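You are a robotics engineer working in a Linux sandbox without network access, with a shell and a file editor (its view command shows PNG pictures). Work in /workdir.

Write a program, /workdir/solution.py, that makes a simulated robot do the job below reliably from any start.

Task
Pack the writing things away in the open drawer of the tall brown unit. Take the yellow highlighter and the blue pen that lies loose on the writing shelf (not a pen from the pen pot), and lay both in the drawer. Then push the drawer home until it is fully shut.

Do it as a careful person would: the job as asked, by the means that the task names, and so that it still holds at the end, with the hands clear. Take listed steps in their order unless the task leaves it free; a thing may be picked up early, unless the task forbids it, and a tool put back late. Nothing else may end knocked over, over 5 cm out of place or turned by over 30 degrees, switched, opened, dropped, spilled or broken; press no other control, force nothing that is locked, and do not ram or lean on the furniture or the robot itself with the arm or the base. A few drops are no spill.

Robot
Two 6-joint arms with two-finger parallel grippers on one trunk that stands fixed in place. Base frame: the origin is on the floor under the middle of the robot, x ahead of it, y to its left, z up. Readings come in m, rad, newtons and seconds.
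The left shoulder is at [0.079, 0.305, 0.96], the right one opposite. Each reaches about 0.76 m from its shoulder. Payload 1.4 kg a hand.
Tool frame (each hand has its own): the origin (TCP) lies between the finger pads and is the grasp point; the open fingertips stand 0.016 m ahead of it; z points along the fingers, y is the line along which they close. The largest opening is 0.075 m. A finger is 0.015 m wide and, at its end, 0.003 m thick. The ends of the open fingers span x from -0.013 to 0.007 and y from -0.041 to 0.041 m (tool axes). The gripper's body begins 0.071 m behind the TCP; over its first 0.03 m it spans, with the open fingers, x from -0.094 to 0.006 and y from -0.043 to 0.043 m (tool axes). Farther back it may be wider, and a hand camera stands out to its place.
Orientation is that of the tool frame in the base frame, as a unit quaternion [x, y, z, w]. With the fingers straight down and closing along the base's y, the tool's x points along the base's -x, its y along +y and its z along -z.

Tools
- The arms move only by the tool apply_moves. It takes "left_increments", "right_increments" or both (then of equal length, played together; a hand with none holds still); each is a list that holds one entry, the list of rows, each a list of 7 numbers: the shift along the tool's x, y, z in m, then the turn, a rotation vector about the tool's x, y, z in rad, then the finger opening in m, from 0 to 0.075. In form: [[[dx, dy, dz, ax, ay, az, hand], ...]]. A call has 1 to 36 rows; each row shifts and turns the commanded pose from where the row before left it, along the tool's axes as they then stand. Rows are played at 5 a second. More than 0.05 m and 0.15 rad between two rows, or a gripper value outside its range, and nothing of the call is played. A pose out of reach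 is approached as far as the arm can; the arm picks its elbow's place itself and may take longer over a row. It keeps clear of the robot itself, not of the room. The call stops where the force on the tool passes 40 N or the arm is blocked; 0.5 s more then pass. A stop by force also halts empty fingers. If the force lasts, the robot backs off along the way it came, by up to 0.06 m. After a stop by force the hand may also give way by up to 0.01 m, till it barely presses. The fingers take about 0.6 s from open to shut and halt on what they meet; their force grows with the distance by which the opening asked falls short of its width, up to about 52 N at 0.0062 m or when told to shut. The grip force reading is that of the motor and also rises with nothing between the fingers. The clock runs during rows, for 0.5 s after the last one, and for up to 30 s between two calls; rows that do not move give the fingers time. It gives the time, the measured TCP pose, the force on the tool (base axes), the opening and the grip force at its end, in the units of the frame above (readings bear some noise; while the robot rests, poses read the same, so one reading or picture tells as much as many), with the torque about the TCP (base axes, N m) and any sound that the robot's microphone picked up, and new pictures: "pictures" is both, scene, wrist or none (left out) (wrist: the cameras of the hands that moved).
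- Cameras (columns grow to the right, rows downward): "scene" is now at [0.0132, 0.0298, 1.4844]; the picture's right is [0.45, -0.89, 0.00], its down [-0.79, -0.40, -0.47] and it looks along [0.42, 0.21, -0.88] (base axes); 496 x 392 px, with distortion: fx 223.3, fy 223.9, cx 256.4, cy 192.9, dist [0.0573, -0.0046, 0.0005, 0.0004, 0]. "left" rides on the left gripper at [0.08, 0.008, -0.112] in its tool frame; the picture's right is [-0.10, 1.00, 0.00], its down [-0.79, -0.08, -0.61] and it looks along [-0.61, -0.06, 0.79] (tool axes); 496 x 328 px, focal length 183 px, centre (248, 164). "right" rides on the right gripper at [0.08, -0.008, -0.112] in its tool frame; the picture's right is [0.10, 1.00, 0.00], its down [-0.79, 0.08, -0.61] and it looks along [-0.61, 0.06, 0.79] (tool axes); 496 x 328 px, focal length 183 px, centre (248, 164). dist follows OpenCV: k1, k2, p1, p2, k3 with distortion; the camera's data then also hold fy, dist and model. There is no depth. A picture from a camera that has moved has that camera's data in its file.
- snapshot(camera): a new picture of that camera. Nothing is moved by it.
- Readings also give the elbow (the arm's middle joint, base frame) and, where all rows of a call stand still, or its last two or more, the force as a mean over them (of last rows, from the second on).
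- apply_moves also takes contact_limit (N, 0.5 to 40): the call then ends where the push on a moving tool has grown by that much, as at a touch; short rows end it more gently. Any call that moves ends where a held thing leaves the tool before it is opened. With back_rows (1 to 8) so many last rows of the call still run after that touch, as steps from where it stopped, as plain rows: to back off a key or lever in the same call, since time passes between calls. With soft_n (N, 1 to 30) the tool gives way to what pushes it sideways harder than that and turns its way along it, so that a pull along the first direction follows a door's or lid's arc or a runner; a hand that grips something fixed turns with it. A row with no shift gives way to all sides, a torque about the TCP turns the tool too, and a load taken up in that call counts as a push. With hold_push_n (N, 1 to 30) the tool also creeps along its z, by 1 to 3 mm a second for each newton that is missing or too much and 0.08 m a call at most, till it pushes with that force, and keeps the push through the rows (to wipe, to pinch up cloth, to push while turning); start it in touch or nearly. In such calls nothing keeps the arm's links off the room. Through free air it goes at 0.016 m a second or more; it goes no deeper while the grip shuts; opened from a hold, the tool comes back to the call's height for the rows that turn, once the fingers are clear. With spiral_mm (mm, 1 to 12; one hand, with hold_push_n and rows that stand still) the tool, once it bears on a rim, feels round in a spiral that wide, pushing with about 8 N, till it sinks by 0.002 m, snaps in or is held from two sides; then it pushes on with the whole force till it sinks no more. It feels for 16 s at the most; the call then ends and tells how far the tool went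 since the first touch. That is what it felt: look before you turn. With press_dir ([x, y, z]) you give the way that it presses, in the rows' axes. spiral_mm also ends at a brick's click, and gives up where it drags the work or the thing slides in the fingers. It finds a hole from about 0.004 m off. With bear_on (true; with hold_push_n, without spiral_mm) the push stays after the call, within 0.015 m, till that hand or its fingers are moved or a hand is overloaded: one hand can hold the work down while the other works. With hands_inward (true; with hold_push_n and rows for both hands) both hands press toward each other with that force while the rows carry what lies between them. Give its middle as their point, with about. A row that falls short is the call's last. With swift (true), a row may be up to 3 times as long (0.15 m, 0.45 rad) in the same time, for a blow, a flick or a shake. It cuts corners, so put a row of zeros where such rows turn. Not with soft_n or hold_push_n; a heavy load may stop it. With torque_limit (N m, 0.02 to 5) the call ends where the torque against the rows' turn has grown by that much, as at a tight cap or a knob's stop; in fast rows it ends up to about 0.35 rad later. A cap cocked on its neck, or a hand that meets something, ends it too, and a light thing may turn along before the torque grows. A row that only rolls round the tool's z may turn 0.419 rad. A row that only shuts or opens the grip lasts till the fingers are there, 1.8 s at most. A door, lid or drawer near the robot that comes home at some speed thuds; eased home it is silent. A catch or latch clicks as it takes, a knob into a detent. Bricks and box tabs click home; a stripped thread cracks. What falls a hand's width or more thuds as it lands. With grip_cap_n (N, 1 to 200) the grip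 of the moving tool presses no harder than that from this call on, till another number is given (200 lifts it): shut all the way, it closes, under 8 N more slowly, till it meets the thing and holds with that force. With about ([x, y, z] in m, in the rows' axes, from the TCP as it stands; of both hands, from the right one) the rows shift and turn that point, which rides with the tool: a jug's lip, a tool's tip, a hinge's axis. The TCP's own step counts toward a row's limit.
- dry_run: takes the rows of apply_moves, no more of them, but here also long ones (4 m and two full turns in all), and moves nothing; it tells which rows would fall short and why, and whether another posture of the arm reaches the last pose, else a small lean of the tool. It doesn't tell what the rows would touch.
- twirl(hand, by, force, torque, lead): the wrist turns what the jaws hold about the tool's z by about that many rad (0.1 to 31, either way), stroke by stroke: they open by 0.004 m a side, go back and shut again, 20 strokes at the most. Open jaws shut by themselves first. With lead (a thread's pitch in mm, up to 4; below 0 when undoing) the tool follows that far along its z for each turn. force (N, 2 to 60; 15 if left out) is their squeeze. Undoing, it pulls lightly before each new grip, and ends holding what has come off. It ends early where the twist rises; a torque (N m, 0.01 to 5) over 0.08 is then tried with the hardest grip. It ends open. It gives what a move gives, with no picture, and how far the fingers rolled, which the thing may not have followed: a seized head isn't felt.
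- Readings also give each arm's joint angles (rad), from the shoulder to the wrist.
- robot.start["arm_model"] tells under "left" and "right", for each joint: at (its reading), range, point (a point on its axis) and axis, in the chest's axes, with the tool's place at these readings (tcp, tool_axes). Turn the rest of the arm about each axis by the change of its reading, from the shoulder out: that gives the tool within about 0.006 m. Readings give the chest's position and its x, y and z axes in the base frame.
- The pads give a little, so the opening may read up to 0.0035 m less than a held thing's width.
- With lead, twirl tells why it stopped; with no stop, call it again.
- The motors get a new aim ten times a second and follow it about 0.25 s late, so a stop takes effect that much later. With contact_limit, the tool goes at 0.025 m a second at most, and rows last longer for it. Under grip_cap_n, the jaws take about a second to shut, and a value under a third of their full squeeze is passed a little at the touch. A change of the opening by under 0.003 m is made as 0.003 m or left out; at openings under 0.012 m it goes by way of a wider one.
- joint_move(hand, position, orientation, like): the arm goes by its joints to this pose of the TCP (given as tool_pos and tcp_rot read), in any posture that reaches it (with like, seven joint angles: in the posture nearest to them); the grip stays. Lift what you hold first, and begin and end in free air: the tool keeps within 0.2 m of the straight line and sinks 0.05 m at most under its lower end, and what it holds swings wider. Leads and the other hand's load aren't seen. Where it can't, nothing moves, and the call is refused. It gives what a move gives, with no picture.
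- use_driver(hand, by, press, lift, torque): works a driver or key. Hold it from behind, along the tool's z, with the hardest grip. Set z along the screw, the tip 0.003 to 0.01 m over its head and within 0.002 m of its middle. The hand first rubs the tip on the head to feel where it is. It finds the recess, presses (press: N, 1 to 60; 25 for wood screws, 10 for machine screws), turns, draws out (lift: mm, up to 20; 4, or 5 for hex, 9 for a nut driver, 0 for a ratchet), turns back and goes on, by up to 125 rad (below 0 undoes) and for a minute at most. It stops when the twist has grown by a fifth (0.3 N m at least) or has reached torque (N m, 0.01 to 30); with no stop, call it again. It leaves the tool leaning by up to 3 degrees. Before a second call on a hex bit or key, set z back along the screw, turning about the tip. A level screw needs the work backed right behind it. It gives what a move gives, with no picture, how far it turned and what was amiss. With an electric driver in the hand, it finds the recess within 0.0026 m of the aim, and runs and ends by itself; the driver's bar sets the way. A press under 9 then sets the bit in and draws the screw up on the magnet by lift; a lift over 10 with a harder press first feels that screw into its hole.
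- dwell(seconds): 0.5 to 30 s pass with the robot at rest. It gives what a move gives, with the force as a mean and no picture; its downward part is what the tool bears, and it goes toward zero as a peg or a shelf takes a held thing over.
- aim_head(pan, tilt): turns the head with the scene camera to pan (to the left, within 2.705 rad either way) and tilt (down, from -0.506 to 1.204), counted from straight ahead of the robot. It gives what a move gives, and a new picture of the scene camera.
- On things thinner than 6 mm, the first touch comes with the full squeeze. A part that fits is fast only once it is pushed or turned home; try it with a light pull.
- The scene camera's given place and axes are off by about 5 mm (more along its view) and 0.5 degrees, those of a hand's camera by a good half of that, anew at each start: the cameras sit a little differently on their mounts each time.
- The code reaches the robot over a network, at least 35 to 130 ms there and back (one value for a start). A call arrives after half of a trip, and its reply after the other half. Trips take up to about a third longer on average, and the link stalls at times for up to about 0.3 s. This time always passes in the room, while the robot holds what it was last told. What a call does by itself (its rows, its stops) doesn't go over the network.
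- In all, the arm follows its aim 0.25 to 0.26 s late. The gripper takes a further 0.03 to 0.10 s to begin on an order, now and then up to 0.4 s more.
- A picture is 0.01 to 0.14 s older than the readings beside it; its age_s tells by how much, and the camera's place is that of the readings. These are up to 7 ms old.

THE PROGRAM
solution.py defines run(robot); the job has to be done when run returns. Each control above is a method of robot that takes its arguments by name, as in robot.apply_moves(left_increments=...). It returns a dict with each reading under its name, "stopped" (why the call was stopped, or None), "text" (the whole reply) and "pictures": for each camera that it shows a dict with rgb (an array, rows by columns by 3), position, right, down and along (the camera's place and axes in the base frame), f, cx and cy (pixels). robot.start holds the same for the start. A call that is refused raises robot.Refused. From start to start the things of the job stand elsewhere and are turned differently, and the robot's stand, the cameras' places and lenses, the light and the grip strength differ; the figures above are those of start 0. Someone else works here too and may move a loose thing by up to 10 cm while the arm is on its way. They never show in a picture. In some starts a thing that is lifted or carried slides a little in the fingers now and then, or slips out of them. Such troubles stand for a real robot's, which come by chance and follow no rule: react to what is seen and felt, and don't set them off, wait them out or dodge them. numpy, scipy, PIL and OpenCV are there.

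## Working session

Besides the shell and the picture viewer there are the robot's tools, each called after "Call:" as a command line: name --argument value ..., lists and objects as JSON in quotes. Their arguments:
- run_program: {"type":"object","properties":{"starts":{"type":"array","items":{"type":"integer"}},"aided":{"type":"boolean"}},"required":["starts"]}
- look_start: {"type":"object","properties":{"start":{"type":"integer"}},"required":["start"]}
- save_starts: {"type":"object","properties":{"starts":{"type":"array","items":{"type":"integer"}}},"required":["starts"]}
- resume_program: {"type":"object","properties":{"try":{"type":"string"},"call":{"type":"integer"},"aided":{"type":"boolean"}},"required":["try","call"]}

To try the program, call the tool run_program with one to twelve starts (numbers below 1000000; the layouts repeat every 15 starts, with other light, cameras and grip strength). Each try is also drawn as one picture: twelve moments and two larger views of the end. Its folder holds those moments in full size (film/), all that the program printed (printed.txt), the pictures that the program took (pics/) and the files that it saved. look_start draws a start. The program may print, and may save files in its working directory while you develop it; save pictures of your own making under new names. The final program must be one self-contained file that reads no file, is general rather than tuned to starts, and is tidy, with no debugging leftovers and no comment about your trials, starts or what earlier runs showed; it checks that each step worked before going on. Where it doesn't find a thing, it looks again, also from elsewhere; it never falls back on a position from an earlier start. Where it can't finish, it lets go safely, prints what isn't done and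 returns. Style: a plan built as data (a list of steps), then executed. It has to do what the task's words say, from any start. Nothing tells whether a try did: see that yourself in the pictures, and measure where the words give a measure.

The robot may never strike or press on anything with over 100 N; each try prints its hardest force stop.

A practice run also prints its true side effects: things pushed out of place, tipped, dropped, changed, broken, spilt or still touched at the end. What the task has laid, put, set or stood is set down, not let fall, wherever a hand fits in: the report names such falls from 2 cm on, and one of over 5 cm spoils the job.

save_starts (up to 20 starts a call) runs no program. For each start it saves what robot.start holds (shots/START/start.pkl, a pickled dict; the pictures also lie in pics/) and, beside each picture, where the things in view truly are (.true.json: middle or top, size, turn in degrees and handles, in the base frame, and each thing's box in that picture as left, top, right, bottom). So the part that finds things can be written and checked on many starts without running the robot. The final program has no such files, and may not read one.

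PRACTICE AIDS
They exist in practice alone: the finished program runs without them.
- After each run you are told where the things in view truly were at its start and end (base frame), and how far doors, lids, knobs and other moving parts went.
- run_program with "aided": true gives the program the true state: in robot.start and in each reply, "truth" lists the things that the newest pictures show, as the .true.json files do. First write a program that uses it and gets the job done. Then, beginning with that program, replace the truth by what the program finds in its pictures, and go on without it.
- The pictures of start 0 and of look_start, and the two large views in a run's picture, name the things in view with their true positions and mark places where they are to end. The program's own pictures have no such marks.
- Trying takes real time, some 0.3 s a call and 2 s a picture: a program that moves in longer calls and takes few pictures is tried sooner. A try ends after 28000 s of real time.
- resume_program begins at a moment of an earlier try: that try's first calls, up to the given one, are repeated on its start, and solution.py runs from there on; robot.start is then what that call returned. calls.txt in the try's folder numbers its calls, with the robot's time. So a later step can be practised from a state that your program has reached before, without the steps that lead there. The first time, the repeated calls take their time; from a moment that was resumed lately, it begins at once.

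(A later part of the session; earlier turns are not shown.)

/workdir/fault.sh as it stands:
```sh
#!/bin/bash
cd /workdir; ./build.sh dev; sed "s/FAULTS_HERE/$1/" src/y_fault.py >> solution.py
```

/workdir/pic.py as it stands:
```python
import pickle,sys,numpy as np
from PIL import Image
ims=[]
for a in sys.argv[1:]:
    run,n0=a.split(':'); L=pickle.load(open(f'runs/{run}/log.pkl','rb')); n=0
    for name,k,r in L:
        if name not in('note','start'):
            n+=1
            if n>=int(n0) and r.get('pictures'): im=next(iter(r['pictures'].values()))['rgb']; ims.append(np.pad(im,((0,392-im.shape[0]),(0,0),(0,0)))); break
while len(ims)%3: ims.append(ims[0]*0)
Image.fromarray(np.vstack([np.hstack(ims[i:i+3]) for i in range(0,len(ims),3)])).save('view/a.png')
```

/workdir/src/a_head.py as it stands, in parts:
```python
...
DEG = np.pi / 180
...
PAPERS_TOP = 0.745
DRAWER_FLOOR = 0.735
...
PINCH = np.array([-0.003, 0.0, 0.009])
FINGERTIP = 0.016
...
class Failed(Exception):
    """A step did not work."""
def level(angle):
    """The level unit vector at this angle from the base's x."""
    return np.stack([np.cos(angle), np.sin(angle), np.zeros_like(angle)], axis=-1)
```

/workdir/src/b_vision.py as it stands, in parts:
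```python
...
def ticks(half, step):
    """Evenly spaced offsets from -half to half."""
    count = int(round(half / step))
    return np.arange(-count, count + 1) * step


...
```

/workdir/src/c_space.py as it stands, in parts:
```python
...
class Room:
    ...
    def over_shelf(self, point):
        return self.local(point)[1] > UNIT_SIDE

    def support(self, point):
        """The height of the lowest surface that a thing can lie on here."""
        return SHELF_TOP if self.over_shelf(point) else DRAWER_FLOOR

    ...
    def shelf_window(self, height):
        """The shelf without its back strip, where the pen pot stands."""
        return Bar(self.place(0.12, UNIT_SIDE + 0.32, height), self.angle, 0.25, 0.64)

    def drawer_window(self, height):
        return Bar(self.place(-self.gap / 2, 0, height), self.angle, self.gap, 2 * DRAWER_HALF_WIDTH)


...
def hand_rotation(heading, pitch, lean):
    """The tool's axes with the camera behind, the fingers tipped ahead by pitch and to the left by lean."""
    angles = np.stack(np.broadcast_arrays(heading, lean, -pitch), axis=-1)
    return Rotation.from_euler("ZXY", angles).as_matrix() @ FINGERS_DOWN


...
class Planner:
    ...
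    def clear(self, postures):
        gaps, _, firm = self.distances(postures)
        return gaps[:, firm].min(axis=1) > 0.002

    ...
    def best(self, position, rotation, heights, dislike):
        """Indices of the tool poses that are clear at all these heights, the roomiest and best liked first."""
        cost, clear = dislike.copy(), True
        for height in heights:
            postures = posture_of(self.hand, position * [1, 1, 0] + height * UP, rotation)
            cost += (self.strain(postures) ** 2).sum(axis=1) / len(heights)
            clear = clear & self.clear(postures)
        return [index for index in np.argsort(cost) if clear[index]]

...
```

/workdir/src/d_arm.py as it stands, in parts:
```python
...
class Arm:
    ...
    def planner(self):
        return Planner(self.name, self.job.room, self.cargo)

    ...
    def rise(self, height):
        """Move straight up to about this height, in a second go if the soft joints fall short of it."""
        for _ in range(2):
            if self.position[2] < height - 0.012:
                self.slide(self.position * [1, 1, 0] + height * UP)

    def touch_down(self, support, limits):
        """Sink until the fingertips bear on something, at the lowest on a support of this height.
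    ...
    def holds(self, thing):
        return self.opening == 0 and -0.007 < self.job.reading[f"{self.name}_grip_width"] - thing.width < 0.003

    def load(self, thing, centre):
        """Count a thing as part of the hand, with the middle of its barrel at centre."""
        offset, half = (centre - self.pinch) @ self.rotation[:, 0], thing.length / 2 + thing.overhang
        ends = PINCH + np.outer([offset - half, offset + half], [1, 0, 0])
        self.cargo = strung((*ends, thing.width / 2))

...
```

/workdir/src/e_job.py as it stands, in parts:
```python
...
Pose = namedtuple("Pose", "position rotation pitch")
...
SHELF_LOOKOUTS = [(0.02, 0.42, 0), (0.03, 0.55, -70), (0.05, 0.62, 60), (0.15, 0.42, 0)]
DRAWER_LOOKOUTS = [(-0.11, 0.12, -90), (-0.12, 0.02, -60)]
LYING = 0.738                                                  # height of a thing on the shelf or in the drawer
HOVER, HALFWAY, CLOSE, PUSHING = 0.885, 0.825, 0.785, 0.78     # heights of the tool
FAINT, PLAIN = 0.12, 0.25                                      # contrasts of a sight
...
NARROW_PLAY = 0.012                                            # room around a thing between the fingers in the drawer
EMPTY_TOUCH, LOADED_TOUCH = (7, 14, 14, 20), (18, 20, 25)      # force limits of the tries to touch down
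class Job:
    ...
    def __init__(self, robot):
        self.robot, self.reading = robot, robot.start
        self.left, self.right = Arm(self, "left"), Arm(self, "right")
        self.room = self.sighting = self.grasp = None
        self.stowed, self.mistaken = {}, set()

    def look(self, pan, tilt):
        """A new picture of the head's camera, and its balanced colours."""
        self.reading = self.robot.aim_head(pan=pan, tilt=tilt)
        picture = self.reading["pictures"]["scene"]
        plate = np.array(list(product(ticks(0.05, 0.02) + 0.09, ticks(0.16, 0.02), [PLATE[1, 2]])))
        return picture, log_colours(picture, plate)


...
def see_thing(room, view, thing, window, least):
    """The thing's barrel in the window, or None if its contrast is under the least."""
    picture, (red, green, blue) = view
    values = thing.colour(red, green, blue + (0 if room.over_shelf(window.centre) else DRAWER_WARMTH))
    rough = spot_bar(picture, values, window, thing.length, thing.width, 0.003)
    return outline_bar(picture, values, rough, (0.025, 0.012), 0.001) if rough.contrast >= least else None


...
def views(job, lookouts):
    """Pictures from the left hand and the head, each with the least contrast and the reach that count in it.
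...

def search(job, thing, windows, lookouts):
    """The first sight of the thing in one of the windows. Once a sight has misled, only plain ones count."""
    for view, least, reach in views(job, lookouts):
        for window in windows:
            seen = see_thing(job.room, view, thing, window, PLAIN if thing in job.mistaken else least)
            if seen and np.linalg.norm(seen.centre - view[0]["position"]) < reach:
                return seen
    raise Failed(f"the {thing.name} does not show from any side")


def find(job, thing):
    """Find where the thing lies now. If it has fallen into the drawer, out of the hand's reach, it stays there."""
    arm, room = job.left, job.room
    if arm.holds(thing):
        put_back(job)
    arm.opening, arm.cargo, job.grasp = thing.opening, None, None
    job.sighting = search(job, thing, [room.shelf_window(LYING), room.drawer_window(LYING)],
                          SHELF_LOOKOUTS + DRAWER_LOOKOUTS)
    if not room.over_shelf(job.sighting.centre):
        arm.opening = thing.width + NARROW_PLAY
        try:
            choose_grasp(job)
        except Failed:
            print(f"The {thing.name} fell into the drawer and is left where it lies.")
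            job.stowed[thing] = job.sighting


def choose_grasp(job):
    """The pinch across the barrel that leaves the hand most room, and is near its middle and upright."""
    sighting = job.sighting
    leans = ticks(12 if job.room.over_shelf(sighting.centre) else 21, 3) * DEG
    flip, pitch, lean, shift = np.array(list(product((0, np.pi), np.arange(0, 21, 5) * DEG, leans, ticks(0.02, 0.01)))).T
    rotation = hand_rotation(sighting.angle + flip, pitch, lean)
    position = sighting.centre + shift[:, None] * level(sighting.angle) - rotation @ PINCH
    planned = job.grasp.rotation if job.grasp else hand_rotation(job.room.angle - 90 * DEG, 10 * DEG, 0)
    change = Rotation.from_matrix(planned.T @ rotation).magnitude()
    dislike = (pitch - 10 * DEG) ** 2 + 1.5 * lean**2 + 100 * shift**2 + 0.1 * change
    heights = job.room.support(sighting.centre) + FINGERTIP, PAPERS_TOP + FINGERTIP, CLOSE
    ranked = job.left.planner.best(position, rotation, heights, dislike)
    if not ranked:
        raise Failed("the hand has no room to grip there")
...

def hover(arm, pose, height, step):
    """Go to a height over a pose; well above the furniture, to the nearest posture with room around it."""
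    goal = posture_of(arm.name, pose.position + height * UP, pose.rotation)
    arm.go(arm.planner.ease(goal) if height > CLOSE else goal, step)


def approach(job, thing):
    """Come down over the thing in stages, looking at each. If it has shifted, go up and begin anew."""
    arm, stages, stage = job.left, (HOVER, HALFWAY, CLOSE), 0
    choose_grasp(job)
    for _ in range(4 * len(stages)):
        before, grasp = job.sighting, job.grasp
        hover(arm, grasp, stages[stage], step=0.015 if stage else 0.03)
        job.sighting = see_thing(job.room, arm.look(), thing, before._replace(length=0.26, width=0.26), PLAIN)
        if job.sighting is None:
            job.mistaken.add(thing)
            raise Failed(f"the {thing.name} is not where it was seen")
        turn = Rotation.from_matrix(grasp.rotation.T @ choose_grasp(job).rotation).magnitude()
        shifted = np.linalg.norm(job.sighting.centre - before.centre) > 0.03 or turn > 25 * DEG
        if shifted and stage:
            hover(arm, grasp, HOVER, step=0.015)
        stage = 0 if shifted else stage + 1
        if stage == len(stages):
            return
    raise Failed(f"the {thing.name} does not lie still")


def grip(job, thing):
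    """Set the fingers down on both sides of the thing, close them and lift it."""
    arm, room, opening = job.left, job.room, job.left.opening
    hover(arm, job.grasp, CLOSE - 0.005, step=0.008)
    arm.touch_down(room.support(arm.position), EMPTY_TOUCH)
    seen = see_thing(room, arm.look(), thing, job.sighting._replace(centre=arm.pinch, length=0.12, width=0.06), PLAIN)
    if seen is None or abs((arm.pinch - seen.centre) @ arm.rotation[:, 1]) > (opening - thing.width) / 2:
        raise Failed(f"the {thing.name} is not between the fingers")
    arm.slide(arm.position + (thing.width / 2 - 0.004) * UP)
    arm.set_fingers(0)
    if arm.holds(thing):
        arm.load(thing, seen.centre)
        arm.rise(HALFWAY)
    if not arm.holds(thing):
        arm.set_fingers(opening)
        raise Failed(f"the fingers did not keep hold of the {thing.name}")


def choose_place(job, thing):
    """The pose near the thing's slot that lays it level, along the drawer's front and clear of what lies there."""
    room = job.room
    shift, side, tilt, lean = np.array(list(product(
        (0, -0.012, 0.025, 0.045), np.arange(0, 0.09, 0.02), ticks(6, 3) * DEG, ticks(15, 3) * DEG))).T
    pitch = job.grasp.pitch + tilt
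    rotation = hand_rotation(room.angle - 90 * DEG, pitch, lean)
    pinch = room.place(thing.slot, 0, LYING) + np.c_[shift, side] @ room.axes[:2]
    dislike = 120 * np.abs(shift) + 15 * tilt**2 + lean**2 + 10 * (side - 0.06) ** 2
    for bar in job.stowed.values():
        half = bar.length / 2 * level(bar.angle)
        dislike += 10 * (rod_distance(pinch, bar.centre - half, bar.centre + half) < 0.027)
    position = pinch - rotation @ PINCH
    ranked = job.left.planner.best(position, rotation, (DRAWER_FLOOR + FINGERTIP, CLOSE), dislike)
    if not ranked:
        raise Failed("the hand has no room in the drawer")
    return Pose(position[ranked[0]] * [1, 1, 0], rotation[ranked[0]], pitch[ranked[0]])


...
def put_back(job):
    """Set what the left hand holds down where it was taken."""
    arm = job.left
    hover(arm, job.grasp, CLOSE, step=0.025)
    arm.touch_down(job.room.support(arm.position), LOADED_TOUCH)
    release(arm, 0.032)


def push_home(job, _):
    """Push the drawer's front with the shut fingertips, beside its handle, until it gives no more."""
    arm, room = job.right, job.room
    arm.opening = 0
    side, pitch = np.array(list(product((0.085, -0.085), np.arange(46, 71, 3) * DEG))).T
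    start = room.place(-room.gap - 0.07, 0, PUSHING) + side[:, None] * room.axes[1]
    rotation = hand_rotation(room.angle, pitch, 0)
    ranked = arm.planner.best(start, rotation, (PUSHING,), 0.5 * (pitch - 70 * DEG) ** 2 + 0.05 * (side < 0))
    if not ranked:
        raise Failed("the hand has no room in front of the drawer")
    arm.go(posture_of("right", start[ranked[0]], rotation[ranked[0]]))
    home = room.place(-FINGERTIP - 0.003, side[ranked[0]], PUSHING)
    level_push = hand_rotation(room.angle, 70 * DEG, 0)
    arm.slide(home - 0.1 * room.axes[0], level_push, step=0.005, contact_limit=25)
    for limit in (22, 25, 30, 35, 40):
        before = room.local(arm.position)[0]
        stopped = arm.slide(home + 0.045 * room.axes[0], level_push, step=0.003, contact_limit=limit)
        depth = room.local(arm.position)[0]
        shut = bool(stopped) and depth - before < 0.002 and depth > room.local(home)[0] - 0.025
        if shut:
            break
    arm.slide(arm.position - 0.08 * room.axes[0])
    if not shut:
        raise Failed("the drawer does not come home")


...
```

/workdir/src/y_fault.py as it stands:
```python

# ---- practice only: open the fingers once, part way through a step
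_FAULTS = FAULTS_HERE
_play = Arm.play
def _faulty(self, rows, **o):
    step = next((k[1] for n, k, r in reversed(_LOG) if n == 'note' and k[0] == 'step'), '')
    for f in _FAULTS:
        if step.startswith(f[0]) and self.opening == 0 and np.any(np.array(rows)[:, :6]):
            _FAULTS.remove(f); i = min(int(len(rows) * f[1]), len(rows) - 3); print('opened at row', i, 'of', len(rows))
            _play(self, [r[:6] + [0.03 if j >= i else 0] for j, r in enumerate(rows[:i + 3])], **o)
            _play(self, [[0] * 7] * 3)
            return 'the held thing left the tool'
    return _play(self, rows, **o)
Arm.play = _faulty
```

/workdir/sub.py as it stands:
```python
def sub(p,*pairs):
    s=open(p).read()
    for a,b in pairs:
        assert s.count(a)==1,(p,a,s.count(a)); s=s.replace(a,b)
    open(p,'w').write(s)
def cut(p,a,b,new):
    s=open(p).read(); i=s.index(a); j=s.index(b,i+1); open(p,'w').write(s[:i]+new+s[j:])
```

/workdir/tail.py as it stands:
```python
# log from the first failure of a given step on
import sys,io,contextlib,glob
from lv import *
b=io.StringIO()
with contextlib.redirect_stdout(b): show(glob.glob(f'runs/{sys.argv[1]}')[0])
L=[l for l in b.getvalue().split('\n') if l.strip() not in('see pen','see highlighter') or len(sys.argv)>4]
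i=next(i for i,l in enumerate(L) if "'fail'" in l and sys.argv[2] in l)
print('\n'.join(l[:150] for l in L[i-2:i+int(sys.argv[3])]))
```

Call:
run_program --starts '[15,16,19,23]'

```text
start 15: the program ran to its end; ended at 212 s after 128 calls; force stops 0; side effects: highlighter was dropped, not set down; highlighter was let fall 13 cm into its place; picture: runs/022_start15/film.png
truly, at the start (base frame, m): pen middle [0.243, 0.523, 0.725], turned -34.0 degrees; desk unit drawer1 top [0.602, 0.138, 0.733], turned -45.0 degrees; highlighter middle [0.424, 0.481, 0.751], turned 45.0 degrees; desk unit bottom drawer middle [0.563, 0.099, 0.756], slid to 0.2 (shut 0.0, open 0.3); stoneware mug middle [0.34, 0.586, 0.787], turned -30.0 degrees; envelope middle [0.483, 0.511, 0.741], turned 136.0 degrees; envelope middle [0.483, 0.513, 0.742], turned 142.0 degrees; booklet middle [0.481, 0.514, 0.737], turned 136.0 degrees; booklet middle [0.474, 0.515, 0.729], turned 132.0 degrees; envelope middle [0.483, 0.513, 0.732], turned 142.0 degrees; envelope middle [0.48, 0.504, 0.725], turned 139.0 degrees; booklet middle [0.477, 0.52, 0.722], turned 135.0 degrees; envelope middle [0.439, 0.116, 0.735], turned -47.0 degrees; envelope middle [0.538, 0.213, 0.733], turned -44.0 degrees; wallet middle [0.453, 0.665, 0.729], turned 55.0 degrees; envelope middle [0.573, -0.021, 0.734], turned -44.0 degrees
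truly, at the end (base frame, m): pen middle [0.243, 0.523, 0.725], turned -34.0 degrees; desk unit drawer1 top [0.602, 0.138, 0.733], turned -45.0 degrees; highlighter middle [0.435, 0.121, 0.744], turned -51.0 degrees; desk unit bottom drawer middle [0.563, 0.099, 0.756], slid to 0.2 (shut 0.0, open 0.3); faceted glass middle [0.262, 0.693, 0.782], turned 45.0 degrees; stoneware mug middle [0.34, 0.586, 0.787], turned -30.0 degrees; booklet middle [0.168, 0.832, 0.786], turned -38.0 degrees; booklet middle [0.169, 0.834, 0.782], turned -38.0 degrees; pencil middle [0.379, 0.729, 0.809], turned 106.0 degrees; letter middle [0.17, 0.849, 0.789], its own corners [[0.009, 0.764, 0.789], [0.196, 0.669, 0.789], [0.331, 0.933, 0.786], [0.144, 1.028, 0.785]], 100% lying open; pen middle [0.344, 0.768, 0.795], turned -17.0 degrees; booklet middle [0.159, 0.844, 0.763], turned -44.0 degrees; marker pen middle [0.357, 0.75, 0.791], turned 152.0 degrees; pencil middle [0.362, 0.791, 0.809], turned -75.0 degrees; pen middle [0.399, 0.754, 0.795], turned 164.0 degrees; pen pot middle [0.371, 0.76, 0.769], turned 45.0 degrees
truly, parts that move: desk unit bottom drawer slides from 0 (shut) to 300 (open) mm: 200 at the start, 200 to 200 on the way, 200 at the end; desk unit second drawer slides from 0 (shut) to 300 (open) mm: 0 at the start, 0 to 0 on the way, 0 at the end; desk unit top drawer slides from 0 (shut) to 300 (open) mm: 0 at the start, 0 to 0 on the way, 0 at the end
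opened at row 28 of 31
Could not carry the highlighter to the drawer: the left arm did not arrive (the held thing left the tool).
Could not bring the hand over the highlighter: the highlighter is not where it was seen.
Could not bring the hand over the highlighter: the highlighter is not where it was seen.
Could not bring the hand over the highlighter: the highlighter is not where it was seen.
Could not bring the hand over the highlighter: the highlighter is not where it was seen.
Not done: bring the hand over the highlighter; pick up the highlighter; carry the highlighter to the drawer; lay the highlighter in the drawer; see the highlighter in the drawer; find the pen; bring the hand over the pen; pick up the pen; carry the pen to the drawer; lay the pen in the drawer; see the pen in the drawer; take the left hand away; push the drawer home; take the right hand away; see that the drawer is shut.

start 16: the program ran to its end; ended at 247 s after 134 calls; force stops 0; side effects: pen was dropped, not set down; highlighter was dropped, not set down; pen was let fall 12 cm into its place; highlighter was let fall 12 cm into its place; picture: runs/022_start16/film.png
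truly, at the start (base frame, m): pen middle [0.216, 0.479, 0.725], turned 147.0 degrees; desk unit drawer1 top [0.602, 0.068, 0.733], turned -45.0 degrees; highlighter middle [0.424, 0.41, 0.751], turned 45.0 degrees; desk unit bottom drawer middle [0.563, 0.028, 0.756], slid to 0.2 (shut 0.0, open 0.3); envelope middle [0.439, 0.045, 0.735], turned -47.0 degrees; envelope middle [0.538, 0.142, 0.733], turned -44.0 degrees; envelope middle [0.573, -0.092, 0.734], turned -44.0 degrees; envelope middle [0.575, -0.089, 0.733], turned -47.0 degrees; crumpled wrapper middle [0.607, 0.087, 1.151], turned -45.0 degrees; stoneware mug middle [0.34, 0.515, 0.787], turned -30.0 degrees; envelope middle [0.483, 0.44, 0.741], turned 136.0 degrees; envelope middle [0.483, 0.443, 0.742], turned 142.0 degrees; booklet middle [0.481, 0.443, 0.737], turned 136.0 degrees; envelope middle [0.48, 0.433, 0.725], turned 139.0 degrees; booklet middle [0.474, 0.444, 0.729], turned 132.0 degrees; envelope middle [0.483, 0.442, 0.732], turned 142.0 degrees
truly, at the end (base frame, m): pen middle [0.636, 0.196, 0.741], turned -44.0 degrees; highlighter middle [0.62, 0.244, 0.741], turned -46.0 degrees; desk unit bottom drawer middle [0.704, 0.169, 0.756], slid to -0.0 (shut 0.0, open 0.3); faceted glass middle [0.262, 0.622, 0.782], turned 45.0 degrees; stoneware mug middle [0.34, 0.515, 0.787], turned -30.0 degrees; booklet middle [0.168, 0.761, 0.786], turned -38.0 degrees; booklet middle [0.169, 0.763, 0.782], turned -38.0 degrees; letter middle [0.17, 0.778, 0.789], its own corners [[0.009, 0.693, 0.789], [0.196, 0.598, 0.789], [0.331, 0.862, 0.786], [0.144, 0.958, 0.785]], 100% lying open; booklet middle [0.159, 0.773, 0.763], turned -44.0 degrees; pencil middle [0.379, 0.659, 0.809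], turned 106.0 degrees; pen middle [0.344, 0.697, 0.795], turned -17.0 degrees; marker pen middle [0.357, 0.679, 0.791], turned 152.0 degrees; booklet middle [0.161, 0.774, 0.745], turned -44.0 degrees; magazine middle [0.155, 0.774, 0.736], turned -44.0 degrees; pencil middle [0.362, 0.72, 0.809], turned -75.0 degrees; booklet middle [0.159, 0.779, 0.727], turned -47.0 degrees
truly, parts that move: desk unit bottom drawer slides from 0 (shut) to 300 (open) mm: 200 at the start, 0 to 200.1 on the way, -0 at the end; desk unit top drawer slides from 0 (shut) to 300 (open) mm: 0 at the start, 0 to 0 on the way, 0 at the end; desk unit second drawer slides from 0 (shut) to 300 (open) mm: 0 at the start, 0 to 0 on the way, 0 at the end
opened at row 29 of 32
Could not carry the highlighter to the drawer: the left arm did not arrive (the held thing left the tool).
opened at row 34 of 37
Could not carry the pen to the drawer: the left arm did not arrive (the held thing left the tool).
Done: the highlighter and the pen lie in the drawer, and it is shut.

start 19: the program ran to its end; ended at 323 s after 195 calls; force stops 0; side effects: pen was dropped, not set down; pen was let fall 11 cm into its place; picture: runs/022_start19/film.png
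truly, at the start (base frame, m): pen middle [0.216, 0.401, 0.725], turned -37.0 degrees; desk unit drawer1 top [0.567, 0.032, 0.733], turned -45.0 degrees; highlighter middle [0.389, 0.375, 0.751], turned 45.0 degrees; desk unit bottom drawer middle [0.527, -0.008, 0.756], slid to 0.2 (shut 0.0, open 0.3); envelope middle [0.404, 0.01, 0.735], turned -47.0 degrees; stoneware mug middle [0.304, 0.479, 0.787], turned -30.0 degrees; envelope middle [0.448, 0.405, 0.741], turned 136.0 degrees; envelope middle [0.448, 0.407, 0.742], turned 142.0 degrees; booklet middle [0.446, 0.408, 0.737], turned 136.0 degrees; booklet middle [0.439, 0.409, 0.729], turned 132.0 degrees; envelope middle [0.445, 0.398, 0.725], turned 139.0 degrees; envelope middle [0.448, 0.407, 0.732], turned 142.0 degrees; envelope middle [0.503, 0.107, 0.733], turned -44.0 degrees; booklet middle [0.442, 0.413, 0.722], turned 135.0 degrees; envelope middle [0.537, -0.127, 0.734], turned -44.0 degrees; envelope middle [0.54, -0.124, 0.733], turned -47.0 degrees
truly, at the end (base frame, m): pen middle [0.402, 0.031, 0.741], turned -57.0 degrees; desk unit drawer1 top [0.567, 0.032, 0.733], turned -45.0 degrees; highlighter middle [0.445, 0.059, 0.741], turned -47.0 degrees; desk unit bottom drawer middle [0.527, -0.008, 0.756], slid to 0.2002 (shut 0.0, open 0.3); faceted glass middle [0.226, 0.587, 0.782], turned 45.0 degrees; stoneware mug middle [0.304, 0.479, 0.787], turned -30.0 degrees; booklet middle [0.132, 0.726, 0.786], turned -38.0 degrees; booklet middle [0.133, 0.728, 0.782], turned -38.0 degrees; letter middle [0.135, 0.742, 0.789], its own corners [[-0.026, 0.658, 0.789], [0.161, 0.562, 0.789], [0.295, 0.827, 0.786], [0.109, 0.922, 0.785]], 100% lying open; pen middle [0.308, 0.662,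 0.795], turned -17.0 degrees; pencil middle [0.344, 0.623, 0.809], turned 106.0 degrees; booklet middle [0.124, 0.744, 0.774], turned -45.0 degrees; marker pen middle [0.322, 0.644, 0.791], turned 152.0 degrees; booklet middle [0.124, 0.738, 0.763], turned -44.0 degrees; pencil middle [0.327, 0.685, 0.809], turned -75.0 degrees; booklet middle [0.126, 0.739, 0.745], turned -44.0 degrees
truly, parts that move: desk unit bottom drawer slides from 0 (shut) to 300 (open) mm: 200 at the start, 199.9 to 200.2 on the way, 200.2 at the end; desk unit second drawer slides from 0 (shut) to 300 (open) mm: 0 at the start, 0 to 0 on the way, 0 at the end; desk unit top drawer slides from 0 (shut) to 300 (open) mm: 0 at the start, 0 to 0 on the way, 0 at the end
opened at row 28 of 31
Could not carry the highlighter to the drawer: the left arm did not arrive (the held thing left the tool).
opened at row 20 of 23
Could not carry the pen to the drawer: the left arm did not arrive (the held thing left the tool).
Could not bring the hand over the pen: the pen is not where it was seen.
Could not bring the hand over the pen: the pen is not where it was seen.
Could not bring the hand over the pen: the pen is not where it was seen.
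Could not bring the hand over the pen: the pen is not where it was seen.
Not done: bring the hand over the pen; pick up the pen; carry the pen to the drawer; lay the pen in the drawer; see the pen in the drawer; take the left hand away; push the drawer home; take the right hand away; see that the drawer is shut.

start 23: the program ran to its end; ended at 376 s after 219 calls; force stops 0; side effects: pen was dropped, not set down; highlighter was dropped, not set down; pen was let fall 14 cm into its place; highlighter was let fall 12 cm into its place; picture: runs/022_start23/film.png
truly, at the start (base frame, m): pen middle [0.13, 0.487, 0.725], turned 141.0 degrees; desk unit drawer1 top [0.532, 0.068, 0.733], turned -45.0 degrees; highlighter middle [0.354, 0.41, 0.751], turned 45.0 degrees; desk unit bottom drawer middle [0.492, 0.028, 0.756], slid to 0.2 (shut 0.0, open 0.3); faceted glass middle [0.191, 0.622, 0.782], turned 45.0 degrees; booklet middle [0.097, 0.761, 0.786], turned -38.0 degrees; booklet middle [0.098, 0.763, 0.782], turned -38.0 degrees; letter middle [0.099, 0.778, 0.789], its own corners [[-0.062, 0.693, 0.789], [0.125, 0.598, 0.789], [0.26, 0.862, 0.786], [0.073, 0.958, 0.785]], 100% lying open; envelope middle [0.369, 0.045, 0.735], turned -47.0 degrees; booklet middle [0.089, 0.78, 0.774], turned -45.0 degrees; booklet middle [0.089, 0.773, 0.763], turned -44.0 degrees; pen middle [0.273, 0.697, 0.795], turned -17.0 degrees; magazine middle [0.089, 0.775, 0.754], turned -47.0 degrees; booklet middle [0.091, 0.774, 0.745], turned -44.0 degrees; pencil middle [0.292, 0.72, 0.809], turned -75.0 degrees; marker pen middle [0.287, 0.679, 0.791], turned 152.0 degrees
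truly, at the end (base frame, m): pen middle [0.374, 0.059, 0.741], turned -57.0 degrees; desk unit drawer1 top [0.532, 0.068, 0.733], turned -45.0 degrees; highlighter middle [0.418, 0.06, 0.744], turned -48.0 degrees; desk unit bottom drawer middle [0.492, 0.028, 0.756], slid to 0.2002 (shut 0.0, open 0.3); faceted glass middle [0.191, 0.622, 0.782], turned 45.0 degrees; stoneware mug middle [0.269, 0.515, 0.787], turned -30.0 degrees; pencil middle [0.308, 0.659, 0.809], turned 106.0 degrees; pen middle [0.273, 0.697, 0.795], turned -17.0 degrees; booklet middle [0.097, 0.761, 0.786], turned -38.0 degrees; marker pen middle [0.287, 0.679, 0.791], turned 152.0 degrees; letter middle [0.099, 0.778, 0.789], its own corners [[-0.062, 0.693, 0.789], [0.125, 0.598, 0.789], [0.26, 0.862, 0.786], [0.073, 0.958, 0.785]], 100% lying open; pencil middle [0.292, 0.72, 0.809], turned -75.0 degrees; booklet middle [0.089, 0.773, 0.763], turned -44.0 degrees; pen middle [0.328, 0.683, 0.795], turned 164.0 degrees; magazine middle [0.089, 0.775, 0.754], turned -47.0 degrees; pen pot middle [0.3, 0.689, 0.769], turned 45.0 degrees
truly, parts that move: desk unit bottom drawer slides from 0 (shut) to 300 (open) mm: 200 at the start, 200 to 200.2 on the way, 200.2 at the end; desk unit second drawer slides from 0 (shut) to 300 (open) mm: 0 at the start, 0 to 0 on the way, 0 at the end; desk unit top drawer slides from 0 (shut) to 300 (open) mm: 0 at the start, 0 to 0 on the way, 0 at the end
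opened at row 30 of 33
Could not carry the highlighter to the drawer: the left arm did not arrive (the held thing left the tool).
Could not pick up the highlighter: the highlighter is not between the fingers.
opened at row 46 of 50
Could not carry the pen to the drawer: the left arm did not arrive (the held thing left the tool).
Could not bring the hand over the pen: the pen is not where it was seen.
Could not bring the hand over the pen: the pen is not where it was seen.
Could not bring the hand over the pen: the pen is not where it was seen.
Could not bring the hand over the pen: the pen is not where it was seen.
Not done: bring the hand over the pen; pick up the pen; carry the pen to the drawer; lay the pen in the drawer; see the pen in the drawer; take the left hand away; push the drawer home; take the right hand away; see that the drawer is shut.
```

```bash
cd /workdir && python3 tail.py 022_start15 carry 26 x; echo; python3 tail.py 022_start19 'carry the pen' 24 x; echo; python3 tail.py 022_start23 'carry the pen' 24 x
```

```text
29 l t47 rows 31 [-0.089  0.068  0.892] head -46 lean 15 pitch 11 w 0.0296 F [-4.7, 4.4, -2.0]   thud
30 l t49 rows 3 [-0.089  0.067  0.891] head -46 lean 15 pitch 11 w 0.0000 F [-4.2, 3.3, -0.9]   
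   ('fail', 'carry the highlighter to the drawer', 'the left arm did not arrive (the held thing left the tool)')
== find the highlighter
   see highlighter 
   see highlighter [-0.098  0.094  0.738] ang 127 L 0.098 W 0.014 c 0.30
== bring the hand over the highlighter
33 l t53 rows 3 [-0.1    0.106  0.882] head -53 lean 6 pitch 10 w 0.0289 F [5.0, -3.2, 0.7]   
   see highlighter [-0.099  0.1    0.738] ang 127 L 0.109 W 0.013 c 0.31
36 l t56 rows 6 [-0.105  0.127  0.826] head -55 lean 5 pitch 19 w 0.0289 F [2.6, -1.9, -1.4]   
   see highlighter 
   ('fail', 'bring the hand over the highlighter', 'the highlighter is not where it was seen')
== find the highlighter
   see highlighter 
   see highlighter 
40 l t65 rows 21 [-0.062  0.625  0.953] head 50 lean -1 pitch 0 w 0.0381 F [0.7, -1.5, -1.1]   
   see highlighter 
   see highlighter 
43 l t70 rows 9 [0.022 0.427 0.934] head 45 lean -0 pitch 10 w 0.0381 F [1.1, 1.8, 1.6]   
   see highlighter 
   see highlighter 
   see highlighter 
   see highlighter 
47 l t76 rows 12 [0.026 0.557 0.929] head -25 lean 0 pitch 9 w 0.0381 F [-0.4, -3.2, -0.2]   
   see highlighter 
   see highlighter 
   see highlighter 
   see highlighter 

84 l t139 rows 23 [-0.107  0.068  0.884] head -46 lean 1 pitch 8 w 0.0296 F [-10.3, 9.0, -1.8]   
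85 l t141 rows 3 [-0.106  0.066  0.885] head -46 lean 1 pitch 9 w 0.0000 F [-3.2, 2.9, -0.5]   
   ('fail', 'carry the pen to the drawer', 'the left arm did not arrive (the held thing left the tool)')
== find the pen
   see pen 
   see pen [-0.097  0.11   0.738] ang 122 L 0.066 W 0.008 c 0.41
== bring the hand over the pen
88 l t144 rows 4 [-0.095  0.138  0.879] head -57 lean 3 pitch 19 w 0.0229 F [5.4, -5.2, 1.1]   
   see pen [-0.099  0.099  0.738] ang 301 L 0.064 W 0.009 c 0.35
91 l t147 rows 5 [-0.099  0.122  0.834] head -59 lean 3 pitch 21 w 0.0229 F [-2.7, 3.0, 1.4]   
   see pen [-0.104  0.096  0.738] ang 121 L 0.056 W 0.009 c 0.28
94 l t151 rows 8 [-0.099  0.124  0.782] head -59 lean 0 pitch 15 w 0.0229 F [-4.3, 1.8, 1.6]   
   see pen 
   ('fail', 'bring the hand over the pen', 'the pen is not where it was seen')
== find the pen
   see pen 
   see pen 
98 l t160 rows 25 [0.042 0.67  0.959] head 50 lean 1 pitch -0 w 0.0318 F [0.5, -1.5, 0.2]   
   see pen 
   see pen 
101 l t165 rows 10 [0.026 0.433 0.932] head 44 lean -0 pitch 9 w 0.0318 F [3.2, 1.8, 2.5]   
   see pen 
   see pen 
   see pen 
   see pen 
105 l t170 rows 12 [0.038 0.564 0.929] head -25 lean 1 pitch 10 w 0.0318 F [2.3, 0.9, 0.8]   

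108 l t192 rows 13 [-0.106  0.056  0.888] head -45 lean 1 pitch 10 w 0.0297 F [-6.6, 5.7, -1.1]   thud
109 l t193 rows 3 [-0.106  0.056  0.888] head -45 lean 1 pitch 10 w 0.0000 F [-4.2, 3.8, -0.9]   
   ('fail', 'carry the pen to the drawer', 'the left arm did not arrive (the held thing left the tool)')
== find the pen
   see pen 
   see pen [-0.111  0.105  0.738] ang 126 L 0.051 W 0.008 c 0.33
== bring the hand over the pen
112 l t197 rows 4 [-0.113  0.129  0.882] head -54 lean -3 pitch 19 w 0.0230 F [0.2, -1.6, -0.7]   
   see pen [-0.105  0.117  0.738] ang 306 L 0.082 W 0.008 c 0.44
115 l t200 rows 5 [-0.109  0.131  0.83 ] head -55 lean -0 pitch 21 w 0.0230 F [0.1, -0.4, 2.2]   
   see pen [-0.104  0.106  0.738] ang 306 L 0.061 W 0.008 c 0.28
118 l t203 rows 5 [-0.099  0.135  0.782] head -54 lean 1 pitch 19 w 0.0230 F [-5.3, 3.4, 1.8]   
   see pen 
   ('fail', 'bring the hand over the pen', 'the pen is not where it was seen')
== find the pen
   see pen 
   see pen 
122 l t213 rows 25 [0.038 0.625 0.958] head 50 lean -0 pitch -0 w 0.0320 F [-0.1, -3.8, -2.0]   
   see pen 
   see pen 
125 l t217 rows 8 [0.02  0.432 0.932] head 45 lean -0 pitch 10 w 0.0320 F [1.9, 2.8, 1.3]   
   see pen 
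   see pen 
   see pen 
   see pen 
129 l t223 rows 12 [0.027 0.559 0.93 ] head -24 lean 0 pitch 9 w 0.0320 F [1.7, 1.2, -0.2]   
```

```bash
cd /workdir && python3 pic.py 022_start15:34 022_start15:37 022_start19:92 022_start19:95 022_start23:116 022_start23:119
```

```text
(no output)
```

View /workdir/view/a.png

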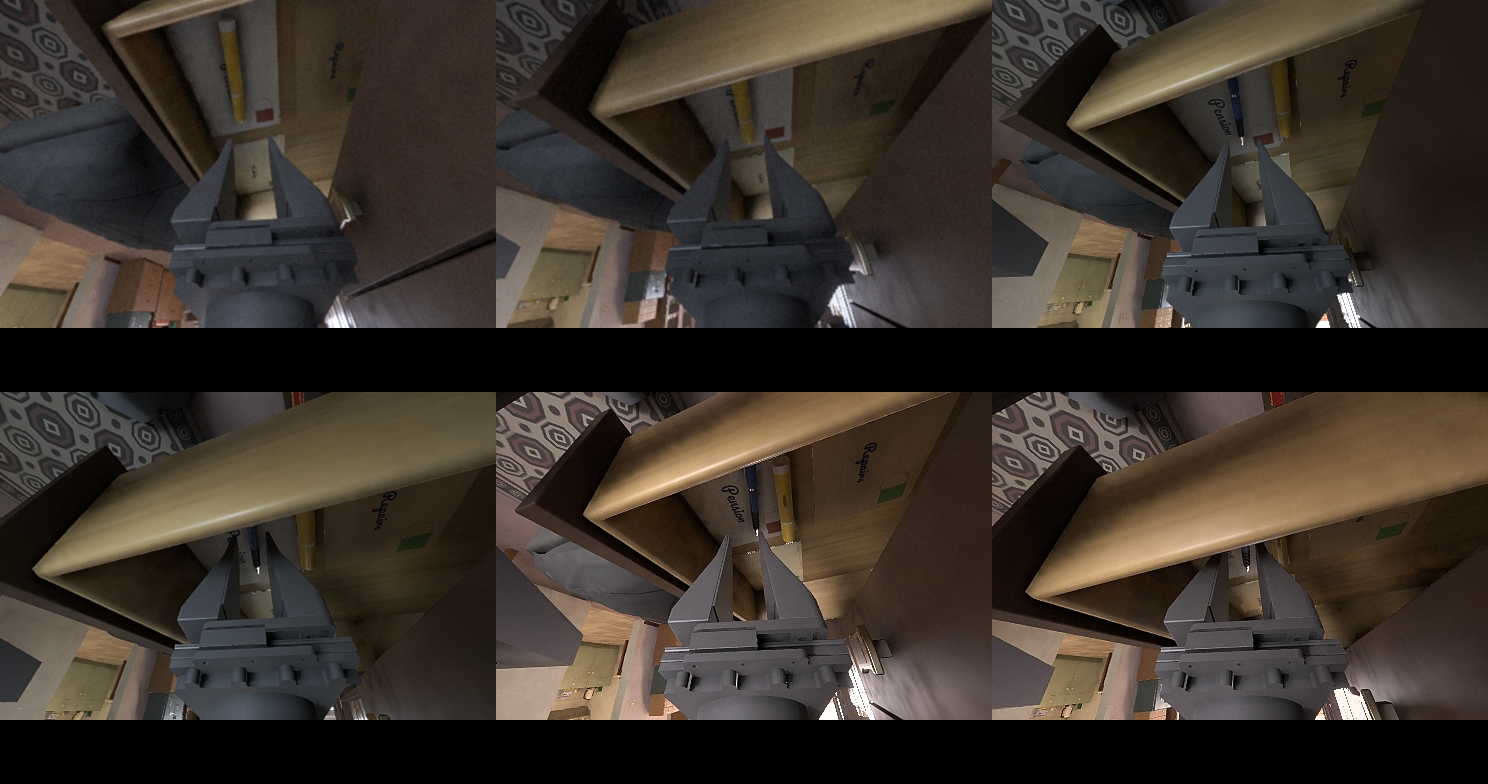

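```bash
cd /workdir && python3 - <<'E'
from sub import *
p='src/e_job.py'
cut(p,'def search(job, thing, windows, lookouts):','def hover(arm','''def search(job, thing, windows, lookouts):
    """The first sight of the thing in one of the windows. Faint ones count on the shelf, until one has misled."""
    for view, least, reach in views(job, lookouts):
        for window in windows:
            trusting = job.room.over_shelf(window.centre) and thing not in job.mistaken
            seen = see_thing(job.room, view, thing, window, least if trusting else PLAIN)
            if seen and np.linalg.norm(seen.centre - view[0]["position"]) < reach:
                return seen
    raise Failed(f"the {thing.name} does not show from any side")


def find(job, thing):
    """Find where the thing lies now. If it has fallen into the drawer and can't be taken up there, it stays."""
    arm, room = job.left, job.room
    if arm.holds(thing):
        put_back(job)
    arm.opening, arm.cargo, job.grasp = thing.opening, None, None
    windows, lookouts = [room.shelf_window(LYING)], SHELF_LOOKOUTS
    if thing in job.lifted:
        windows, lookouts = windows + [room.drawer_window(LYING)], lookouts + DRAWER_LOOKOUTS
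    job.sighting = search(job, thing, windows, lookouts)
    if not room.over_shelf(job.sighting.centre):
        arm.opening = thing.width + NARROW_PLAY
        job.found_fallen[thing] += 1
        if job.found_fallen[thing] > 2 or best_grasp(job) is None:
            print(f"The {thing.name} fell into the drawer and is left where it lies.")
            job.stowed[thing] = job.sighting


def see_again(job, thing, window):
    """The thing in the hand's camera, or None. Low in the drawer, whose wall may hide it, the last sight stands."""
    arm, room = job.left, job.room
    hidden = not room.over_shelf(job.sighting.centre) and arm.position[2] < (HOVER + HALFWAY) / 2
    return see_thing(room, arm.look(), thing, window, PLAIN) or (job.sighting if hidden else None)


def best_grasp(job):
    """The pinch across the barrel that leaves the hand most room and is near its middle and upright, or None."""
    sighting = job.sighting
    pitches, leans = np.arange(0, 21, 5) * DEG, ticks(12 if job.room.over_shelf(sighting.centre) else 21, 3) * DEG
    flip, pitch, lean, shift = np.array(list(product((0, np.pi), pitches, leans, ticks(0.02, 0.01)))).T
    rotation = hand_rotation(sighting.angle + flip, pitch, lean)
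    position = sighting.centre + shift[:, None] * level(sighting.angle) - rotation @ PINCH
    planned = job.grasp.rotation if job.grasp else hand_rotation(job.room.angle - 90 * DEG, 10 * DEG, 0)
    change = Rotation.from_matrix(planned.T @ rotation).magnitude()
    dislike = (pitch - 10 * DEG) ** 2 + 1.5 * lean**2 + 100 * shift**2 + 0.1 * change
    heights = job.room.support(sighting.centre) + FINGERTIP, PAPERS_TOP + FINGERTIP, CLOSE
    best = job.left.planner.best(position, rotation, heights, dislike)
    return None if best is None else Pose(position[best] * [1, 1, 0], rotation[best], pitch[best])


def choose_grasp(job):
    job.grasp = best_grasp(job)
    if job.grasp is None:
        raise Failed("the hand has no room to grip there")
    return job.grasp


''')
sub(p,
("        self.stowed, self.mistaken = {}, set()\n","        self.stowed, self.found_fallen = {}, Counter()\n        self.mistaken, self.lifted = set(), set()\n"),
("job.sighting = see_thing(job.room, arm.look(), thing, before._replace(length=0.26, width=0.26), PLAIN)","job.sighting = see_again(job, thing, before._replace(length=0.26, width=0.26))"),
("    arm, room, opening = job.left, job.room, job.left.opening\n","    arm, opening = job.left, job.left.opening\n"),
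("    arm.touch_down(room.support(arm.position), EMPTY_TOUCH)\n    seen = see_thing(room, arm.look(), thing, job.sighting._replace(centre=arm.pinch, length=0.12, width=0.06), PLAIN)",
 "    arm.touch_down(job.room.support(arm.position), EMPTY_TOUCH)\n    seen = see_again(job, thing, job.sighting._replace(centre=arm.pinch, length=0.12, width=0.06))"),
("        arm.load(thing, seen.centre)\n        arm.rise(HALFWAY)\n","        job.lifted.add(thing)\n        arm.load(thing, seen.centre)\n        arm.rise(HALFWAY)\n"),
("""    ranked = job.left.planner.best(position, rotation, (DRAWER_FLOOR + FINGERTIP, CLOSE), dislike)
    if not ranked:
""","""    best = job.left.planner.best(position, rotation, (DRAWER_FLOOR + FINGERTIP, CLOSE), dislike)
    if best is None:
"""),
("    return Pose(position[ranked[0]] * [1, 1, 0], rotation[ranked[0]], pitch[ranked[0]])","    return Pose(position[best] * [1, 1, 0], rotation[best], pitch[best])"),
("""    ranked = arm.planner.best(start, rotation, (PUSHING,), 0.5 * (pitch - 70 * DEG) ** 2 + 0.05 * (side < 0))
    if not ranked:
""","""    best = arm.planner.best(start, rotation, (PUSHING,), 0.5 * (pitch - 70 * DEG) ** 2 + 0.05 * (side < 0))
    if best is None:
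"""),
("start[ranked[0]], rotation[ranked[0]]","start[best], rotation[best]"),("side[ranked[0]]","side[best]"))
sub('src/c_space.py',
('"""Indices of the tool poses that are clear at all these heights, the roomiest and best liked first."""','"""The index of the roomiest and best liked tool pose that is clear at all these heights, or None."""'),
("        return [index for index in np.argsort(cost) if clear[index]]","        return np.where(clear, cost, np.inf).argmin() if clear.any() else None"))
E
grep -n ranked src/*.py; ./fault.sh "[('carry the high', 0.93), ('carry the pen', 0.93)]"
```

```text
921 solution.py
```

Call:
run_program --starts '[15,19,23]'

```text
start 15: the program ran to its end; ended at 272 s after 150 calls; force stops 0; side effects: none; picture: runs/023_start15/film.png
truly, at the start (base frame, m): pen middle [0.243, 0.523, 0.725], turned -34.0 degrees; desk unit drawer1 top [0.602, 0.138, 0.733], turned -45.0 degrees; highlighter middle [0.424, 0.481, 0.751], turned 45.0 degrees; desk unit bottom drawer middle [0.563, 0.099, 0.756], slid to 0.2 (shut 0.0, open 0.3); stoneware mug middle [0.34, 0.586, 0.787], turned -30.0 degrees; envelope middle [0.483, 0.511, 0.741], turned 136.0 degrees; envelope middle [0.483, 0.513, 0.742], turned 142.0 degrees; booklet middle [0.481, 0.514, 0.737], turned 136.0 degrees; booklet middle [0.474, 0.515, 0.729], turned 132.0 degrees; envelope middle [0.483, 0.513, 0.732], turned 142.0 degrees; envelope middle [0.48, 0.504, 0.725], turned 139.0 degrees; booklet middle [0.477, 0.52, 0.722], turned 135.0 degrees; envelope middle [0.439, 0.116, 0.735], turned -47.0 degrees; envelope middle [0.538, 0.213, 0.733], turned -44.0 degrees; wallet middle [0.453, 0.665, 0.729], turned 55.0 degrees; envelope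 middle [0.573, -0.021, 0.734], turned -44.0 degrees
truly, at the end (base frame, m): pen middle [0.671, 0.203, 0.74], turned -44.0 degrees; highlighter middle [0.652, 0.296, 0.741], turned -45.0 degrees; desk unit bottom drawer middle [0.704, 0.24, 0.756], slid to 0.0 (shut 0.0, open 0.3); faceted glass middle [0.262, 0.693, 0.782], turned 45.0 degrees; stoneware mug middle [0.34, 0.586, 0.787], turned -30.0 degrees; booklet middle [0.168, 0.832, 0.786], turned -38.0 degrees; booklet middle [0.169, 0.834, 0.782], turned -38.0 degrees; letter middle [0.17, 0.849, 0.789], its own corners [[0.009, 0.764, 0.789], [0.196, 0.669, 0.789], [0.331, 0.933, 0.786], [0.144, 1.028, 0.785]], 100% lying open; pencil middle [0.379, 0.729, 0.809], turned 106.0 degrees; pen middle [0.344, 0.768, 0.795], turned -17.0 degrees; booklet middle [0.159, 0.844, 0.763], turned -44.0 degrees; marker pen middle [0.357, 0.75, 0.791], turned 152.0 degrees; pencil middle [0.362, 0.791, 0.809], turned -75.0 degrees; pen middle [0.399, 0.754, 0.795], turned 164.0 degrees; pen pot middle [0.371, 0.76, 0.769], turned 45.0 degrees; letter tray middle [0.163, 0.848, 0.747], turned -45.0 degrees
truly, parts that move: desk unit bottom drawer slides from 0 (shut) to 300 (open) mm: 200 at the start, -0 to 200.1 on the way, 0 at the end; desk unit second drawer slides from 0 (shut) to 300 (open) mm: 0 at the start, 0 to 0 on the way, 0 at the end; desk unit top drawer slides from 0 (shut) to 300 (open) mm: 0 at the start, 0 to 0 on the way, 0 at the end
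opened at row 26 of 29
Could not carry the highlighter to the drawer: the left arm did not arrive (the held thing left the tool).
opened at row 22 of 25
Could not carry the pen to the drawer: the left arm did not arrive (the held thing left the tool).
Done: the highlighter and the pen lie in the drawer, and it is shut.

start 19: the program ran to its end; ended at 237 s after 131 calls; force stops 1, the hardest at 40 N; side effects: highlighter was dropped, not set down; highlighter was let fall 12 cm into its place; picture: runs/023_start19/film.png
truly, at the start (base frame, m): pen middle [0.216, 0.401, 0.725], turned -37.0 degrees; desk unit drawer1 top [0.567, 0.032, 0.733], turned -45.0 degrees; highlighter middle [0.389, 0.375, 0.751], turned 45.0 degrees; desk unit bottom drawer middle [0.527, -0.008, 0.756], slid to 0.2 (shut 0.0, open 0.3); envelope middle [0.404, 0.01, 0.735], turned -47.0 degrees; stoneware mug middle [0.304, 0.479, 0.787], turned -30.0 degrees; envelope middle [0.448, 0.405, 0.741], turned 136.0 degrees; envelope middle [0.448, 0.407, 0.742], turned 142.0 degrees; booklet middle [0.446, 0.408, 0.737], turned 136.0 degrees; booklet middle [0.439, 0.409, 0.729], turned 132.0 degrees; envelope middle [0.445, 0.398, 0.725], turned 139.0 degrees; envelope middle [0.448, 0.407, 0.732], turned 142.0 degrees; envelope middle [0.503, 0.107, 0.733], turned -44.0 degrees; booklet middle [0.442, 0.413, 0.722], turned 135.0 degrees; envelope middle [0.537, -0.127, 0.734], turned -44.0 degrees; envelope middle [0.54, -0.124, 0.733], turned -47.0 degrees
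truly, at the end (base frame, m): pen middle [0.63, 0.121, 0.741], turned -42.0 degrees; highlighter middle [0.589, 0.205, 0.741], turned -48.0 degrees; desk unit bottom drawer middle [0.669, 0.134, 0.756], slid to 0.0 (shut 0.0, open 0.3); faceted glass middle [0.226, 0.587, 0.782], turned 45.0 degrees; stoneware mug middle [0.304, 0.479, 0.787], turned -30.0 degrees; booklet middle [0.132, 0.726, 0.786], turned -38.0 degrees; booklet middle [0.133, 0.728, 0.782], turned -38.0 degrees; letter middle [0.135, 0.742, 0.789], its own corners [[-0.026, 0.658, 0.789], [0.161, 0.562, 0.789], [0.295, 0.827, 0.786], [0.109, 0.922, 0.785]], 100% lying open; pen middle [0.308, 0.662, 0.795], turned -17.0 degrees; pencil middle [0.344, 0.623, 0.809], turned 106.0 degrees; booklet middle [0.124, 0.744, 0.774], turned -45.0 degrees; booklet middle [0.124, 0.738, 0.763], turned -44.0 degrees; marker pen middle [0.322, 0.644, 0.791], turned 152.0 degrees; booklet middle [0.126, 0.739, 0.745], turned -44.0 degrees; pencil middle [0.327, 0.685, 0.809], turned -75.0 degrees; magazine middle [0.12, 0.738, 0.736], turned -44.0 degrees
truly, parts that move: desk unit bottom drawer slides from 0 (shut) to 300 (open) mm: 200 at the start, -0 to 200.2 on the way, 0 at the end; desk unit second drawer slides from 0 (shut) to 300 (open) mm: 0 at the start, 0 to 0 on the way, 0 at the end; desk unit top drawer slides from 0 (shut) to 300 (open) mm: 0 at the start, 0 to 0 on the way, 0 at the end
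opened at row 28 of 31
Could not carry the highlighter to the drawer: the left arm did not arrive (the held thing left the tool).
opened at row 21 of 24
Could not carry the pen to the drawer: the left arm did not arrive (the held thing left the tool).
Done: the highlighter and the pen lie in the drawer, and it is shut.

start 23: the program ran to its end; ended at 259 s after 138 calls; force stops 0; side effects: pen was dropped, not set down; pen was let fall 13 cm into its place; picture: runs/023_start23/film.png
truly, at the start (base frame, m): pen middle [0.13, 0.487, 0.725], turned 141.0 degrees; desk unit drawer1 top [0.532, 0.068, 0.733], turned -45.0 degrees; highlighter middle [0.354, 0.41, 0.751], turned 45.0 degrees; desk unit bottom drawer middle [0.492, 0.028, 0.756], slid to 0.2 (shut 0.0, open 0.3); faceted glass middle [0.191, 0.622, 0.782], turned 45.0 degrees; booklet middle [0.097, 0.761, 0.786], turned -38.0 degrees; booklet middle [0.098, 0.763, 0.782], turned -38.0 degrees; letter middle [0.099, 0.778, 0.789], its own corners [[-0.062, 0.693, 0.789], [0.125, 0.598, 0.789], [0.26, 0.862, 0.786], [0.073, 0.958, 0.785]], 100% lying open; envelope middle [0.369, 0.045, 0.735], turned -47.0 degrees; booklet middle [0.089, 0.78, 0.774], turned -45.0 degrees; booklet middle [0.089, 0.773, 0.763], turned -44.0 degrees; pen middle [0.273, 0.697, 0.795], turned -17.0 degrees; magazine middle [0.089, 0.775, 0.754], turned -47.0 degrees; booklet middle [0.091, 0.774, 0.745], turned -44.0 degrees; pencil middle [0.292, 0.72, 0.809], turned -75.0 degrees; marker pen middle [0.287, 0.679, 0.791], turned 152.0 degrees
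truly, at the end (base frame, m): pen middle [0.561, 0.15, 0.74], turned -49.0 degrees; highlighter middle [0.574, 0.215, 0.741], turned -47.0 degrees; desk unit bottom drawer middle [0.633, 0.169, 0.756], slid to 0.0 (shut 0.0, open 0.3); faceted glass middle [0.191, 0.622, 0.782], turned 45.0 degrees; stoneware mug middle [0.269, 0.515, 0.787], turned -30.0 degrees; pencil middle [0.308, 0.659, 0.809], turned 106.0 degrees; booklet middle [0.097, 0.761, 0.786], turned -38.0 degrees; pen middle [0.273, 0.697, 0.795], turned -17.0 degrees; marker pen middle [0.287, 0.679, 0.791], turned 152.0 degrees; booklet middle [0.098, 0.763, 0.782], turned -38.0 degrees; letter middle [0.099, 0.778, 0.789], its own corners [[-0.062, 0.693, 0.789], [0.125, 0.598, 0.789], [0.26, 0.862, 0.786], [0.073, 0.958, 0.785]], 100% lying open; pencil middle [0.292, 0.72, 0.809], turned -75.0 degrees; booklet middle [0.089, 0.773, 0.763], turned -44.0 degrees; pen middle [0.328, 0.683, 0.795], turned 164.0 degrees; magazine middle [0.089, 0.775, 0.754], turned -47.0 degrees; pen pot middle [0.3, 0.689, 0.769], turned 45.0 degrees
truly, parts that move: desk unit bottom drawer slides from 0 (shut) to 300 (open) mm: 200 at the start, -0 to 200.5 on the way, 0 at the end; desk unit second drawer slides from 0 (shut) to 300 (open) mm: 0 at the start, 0 to 0 on the way, 0 at the end; desk unit top drawer slides from 0 (shut) to 300 (open) mm: 0 at the start, 0 to 0 on the way, 0 at the end
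opened at row 30 of 33
Could not carry the highlighter to the drawer: the left arm did not arrive (the held thing left the tool).
opened at row 38 of 41
Could not carry the pen to the drawer: the left arm did not arrive (the held thing left the tool).
Done: the highlighter and the pen lie in the drawer, and it is shut.
```

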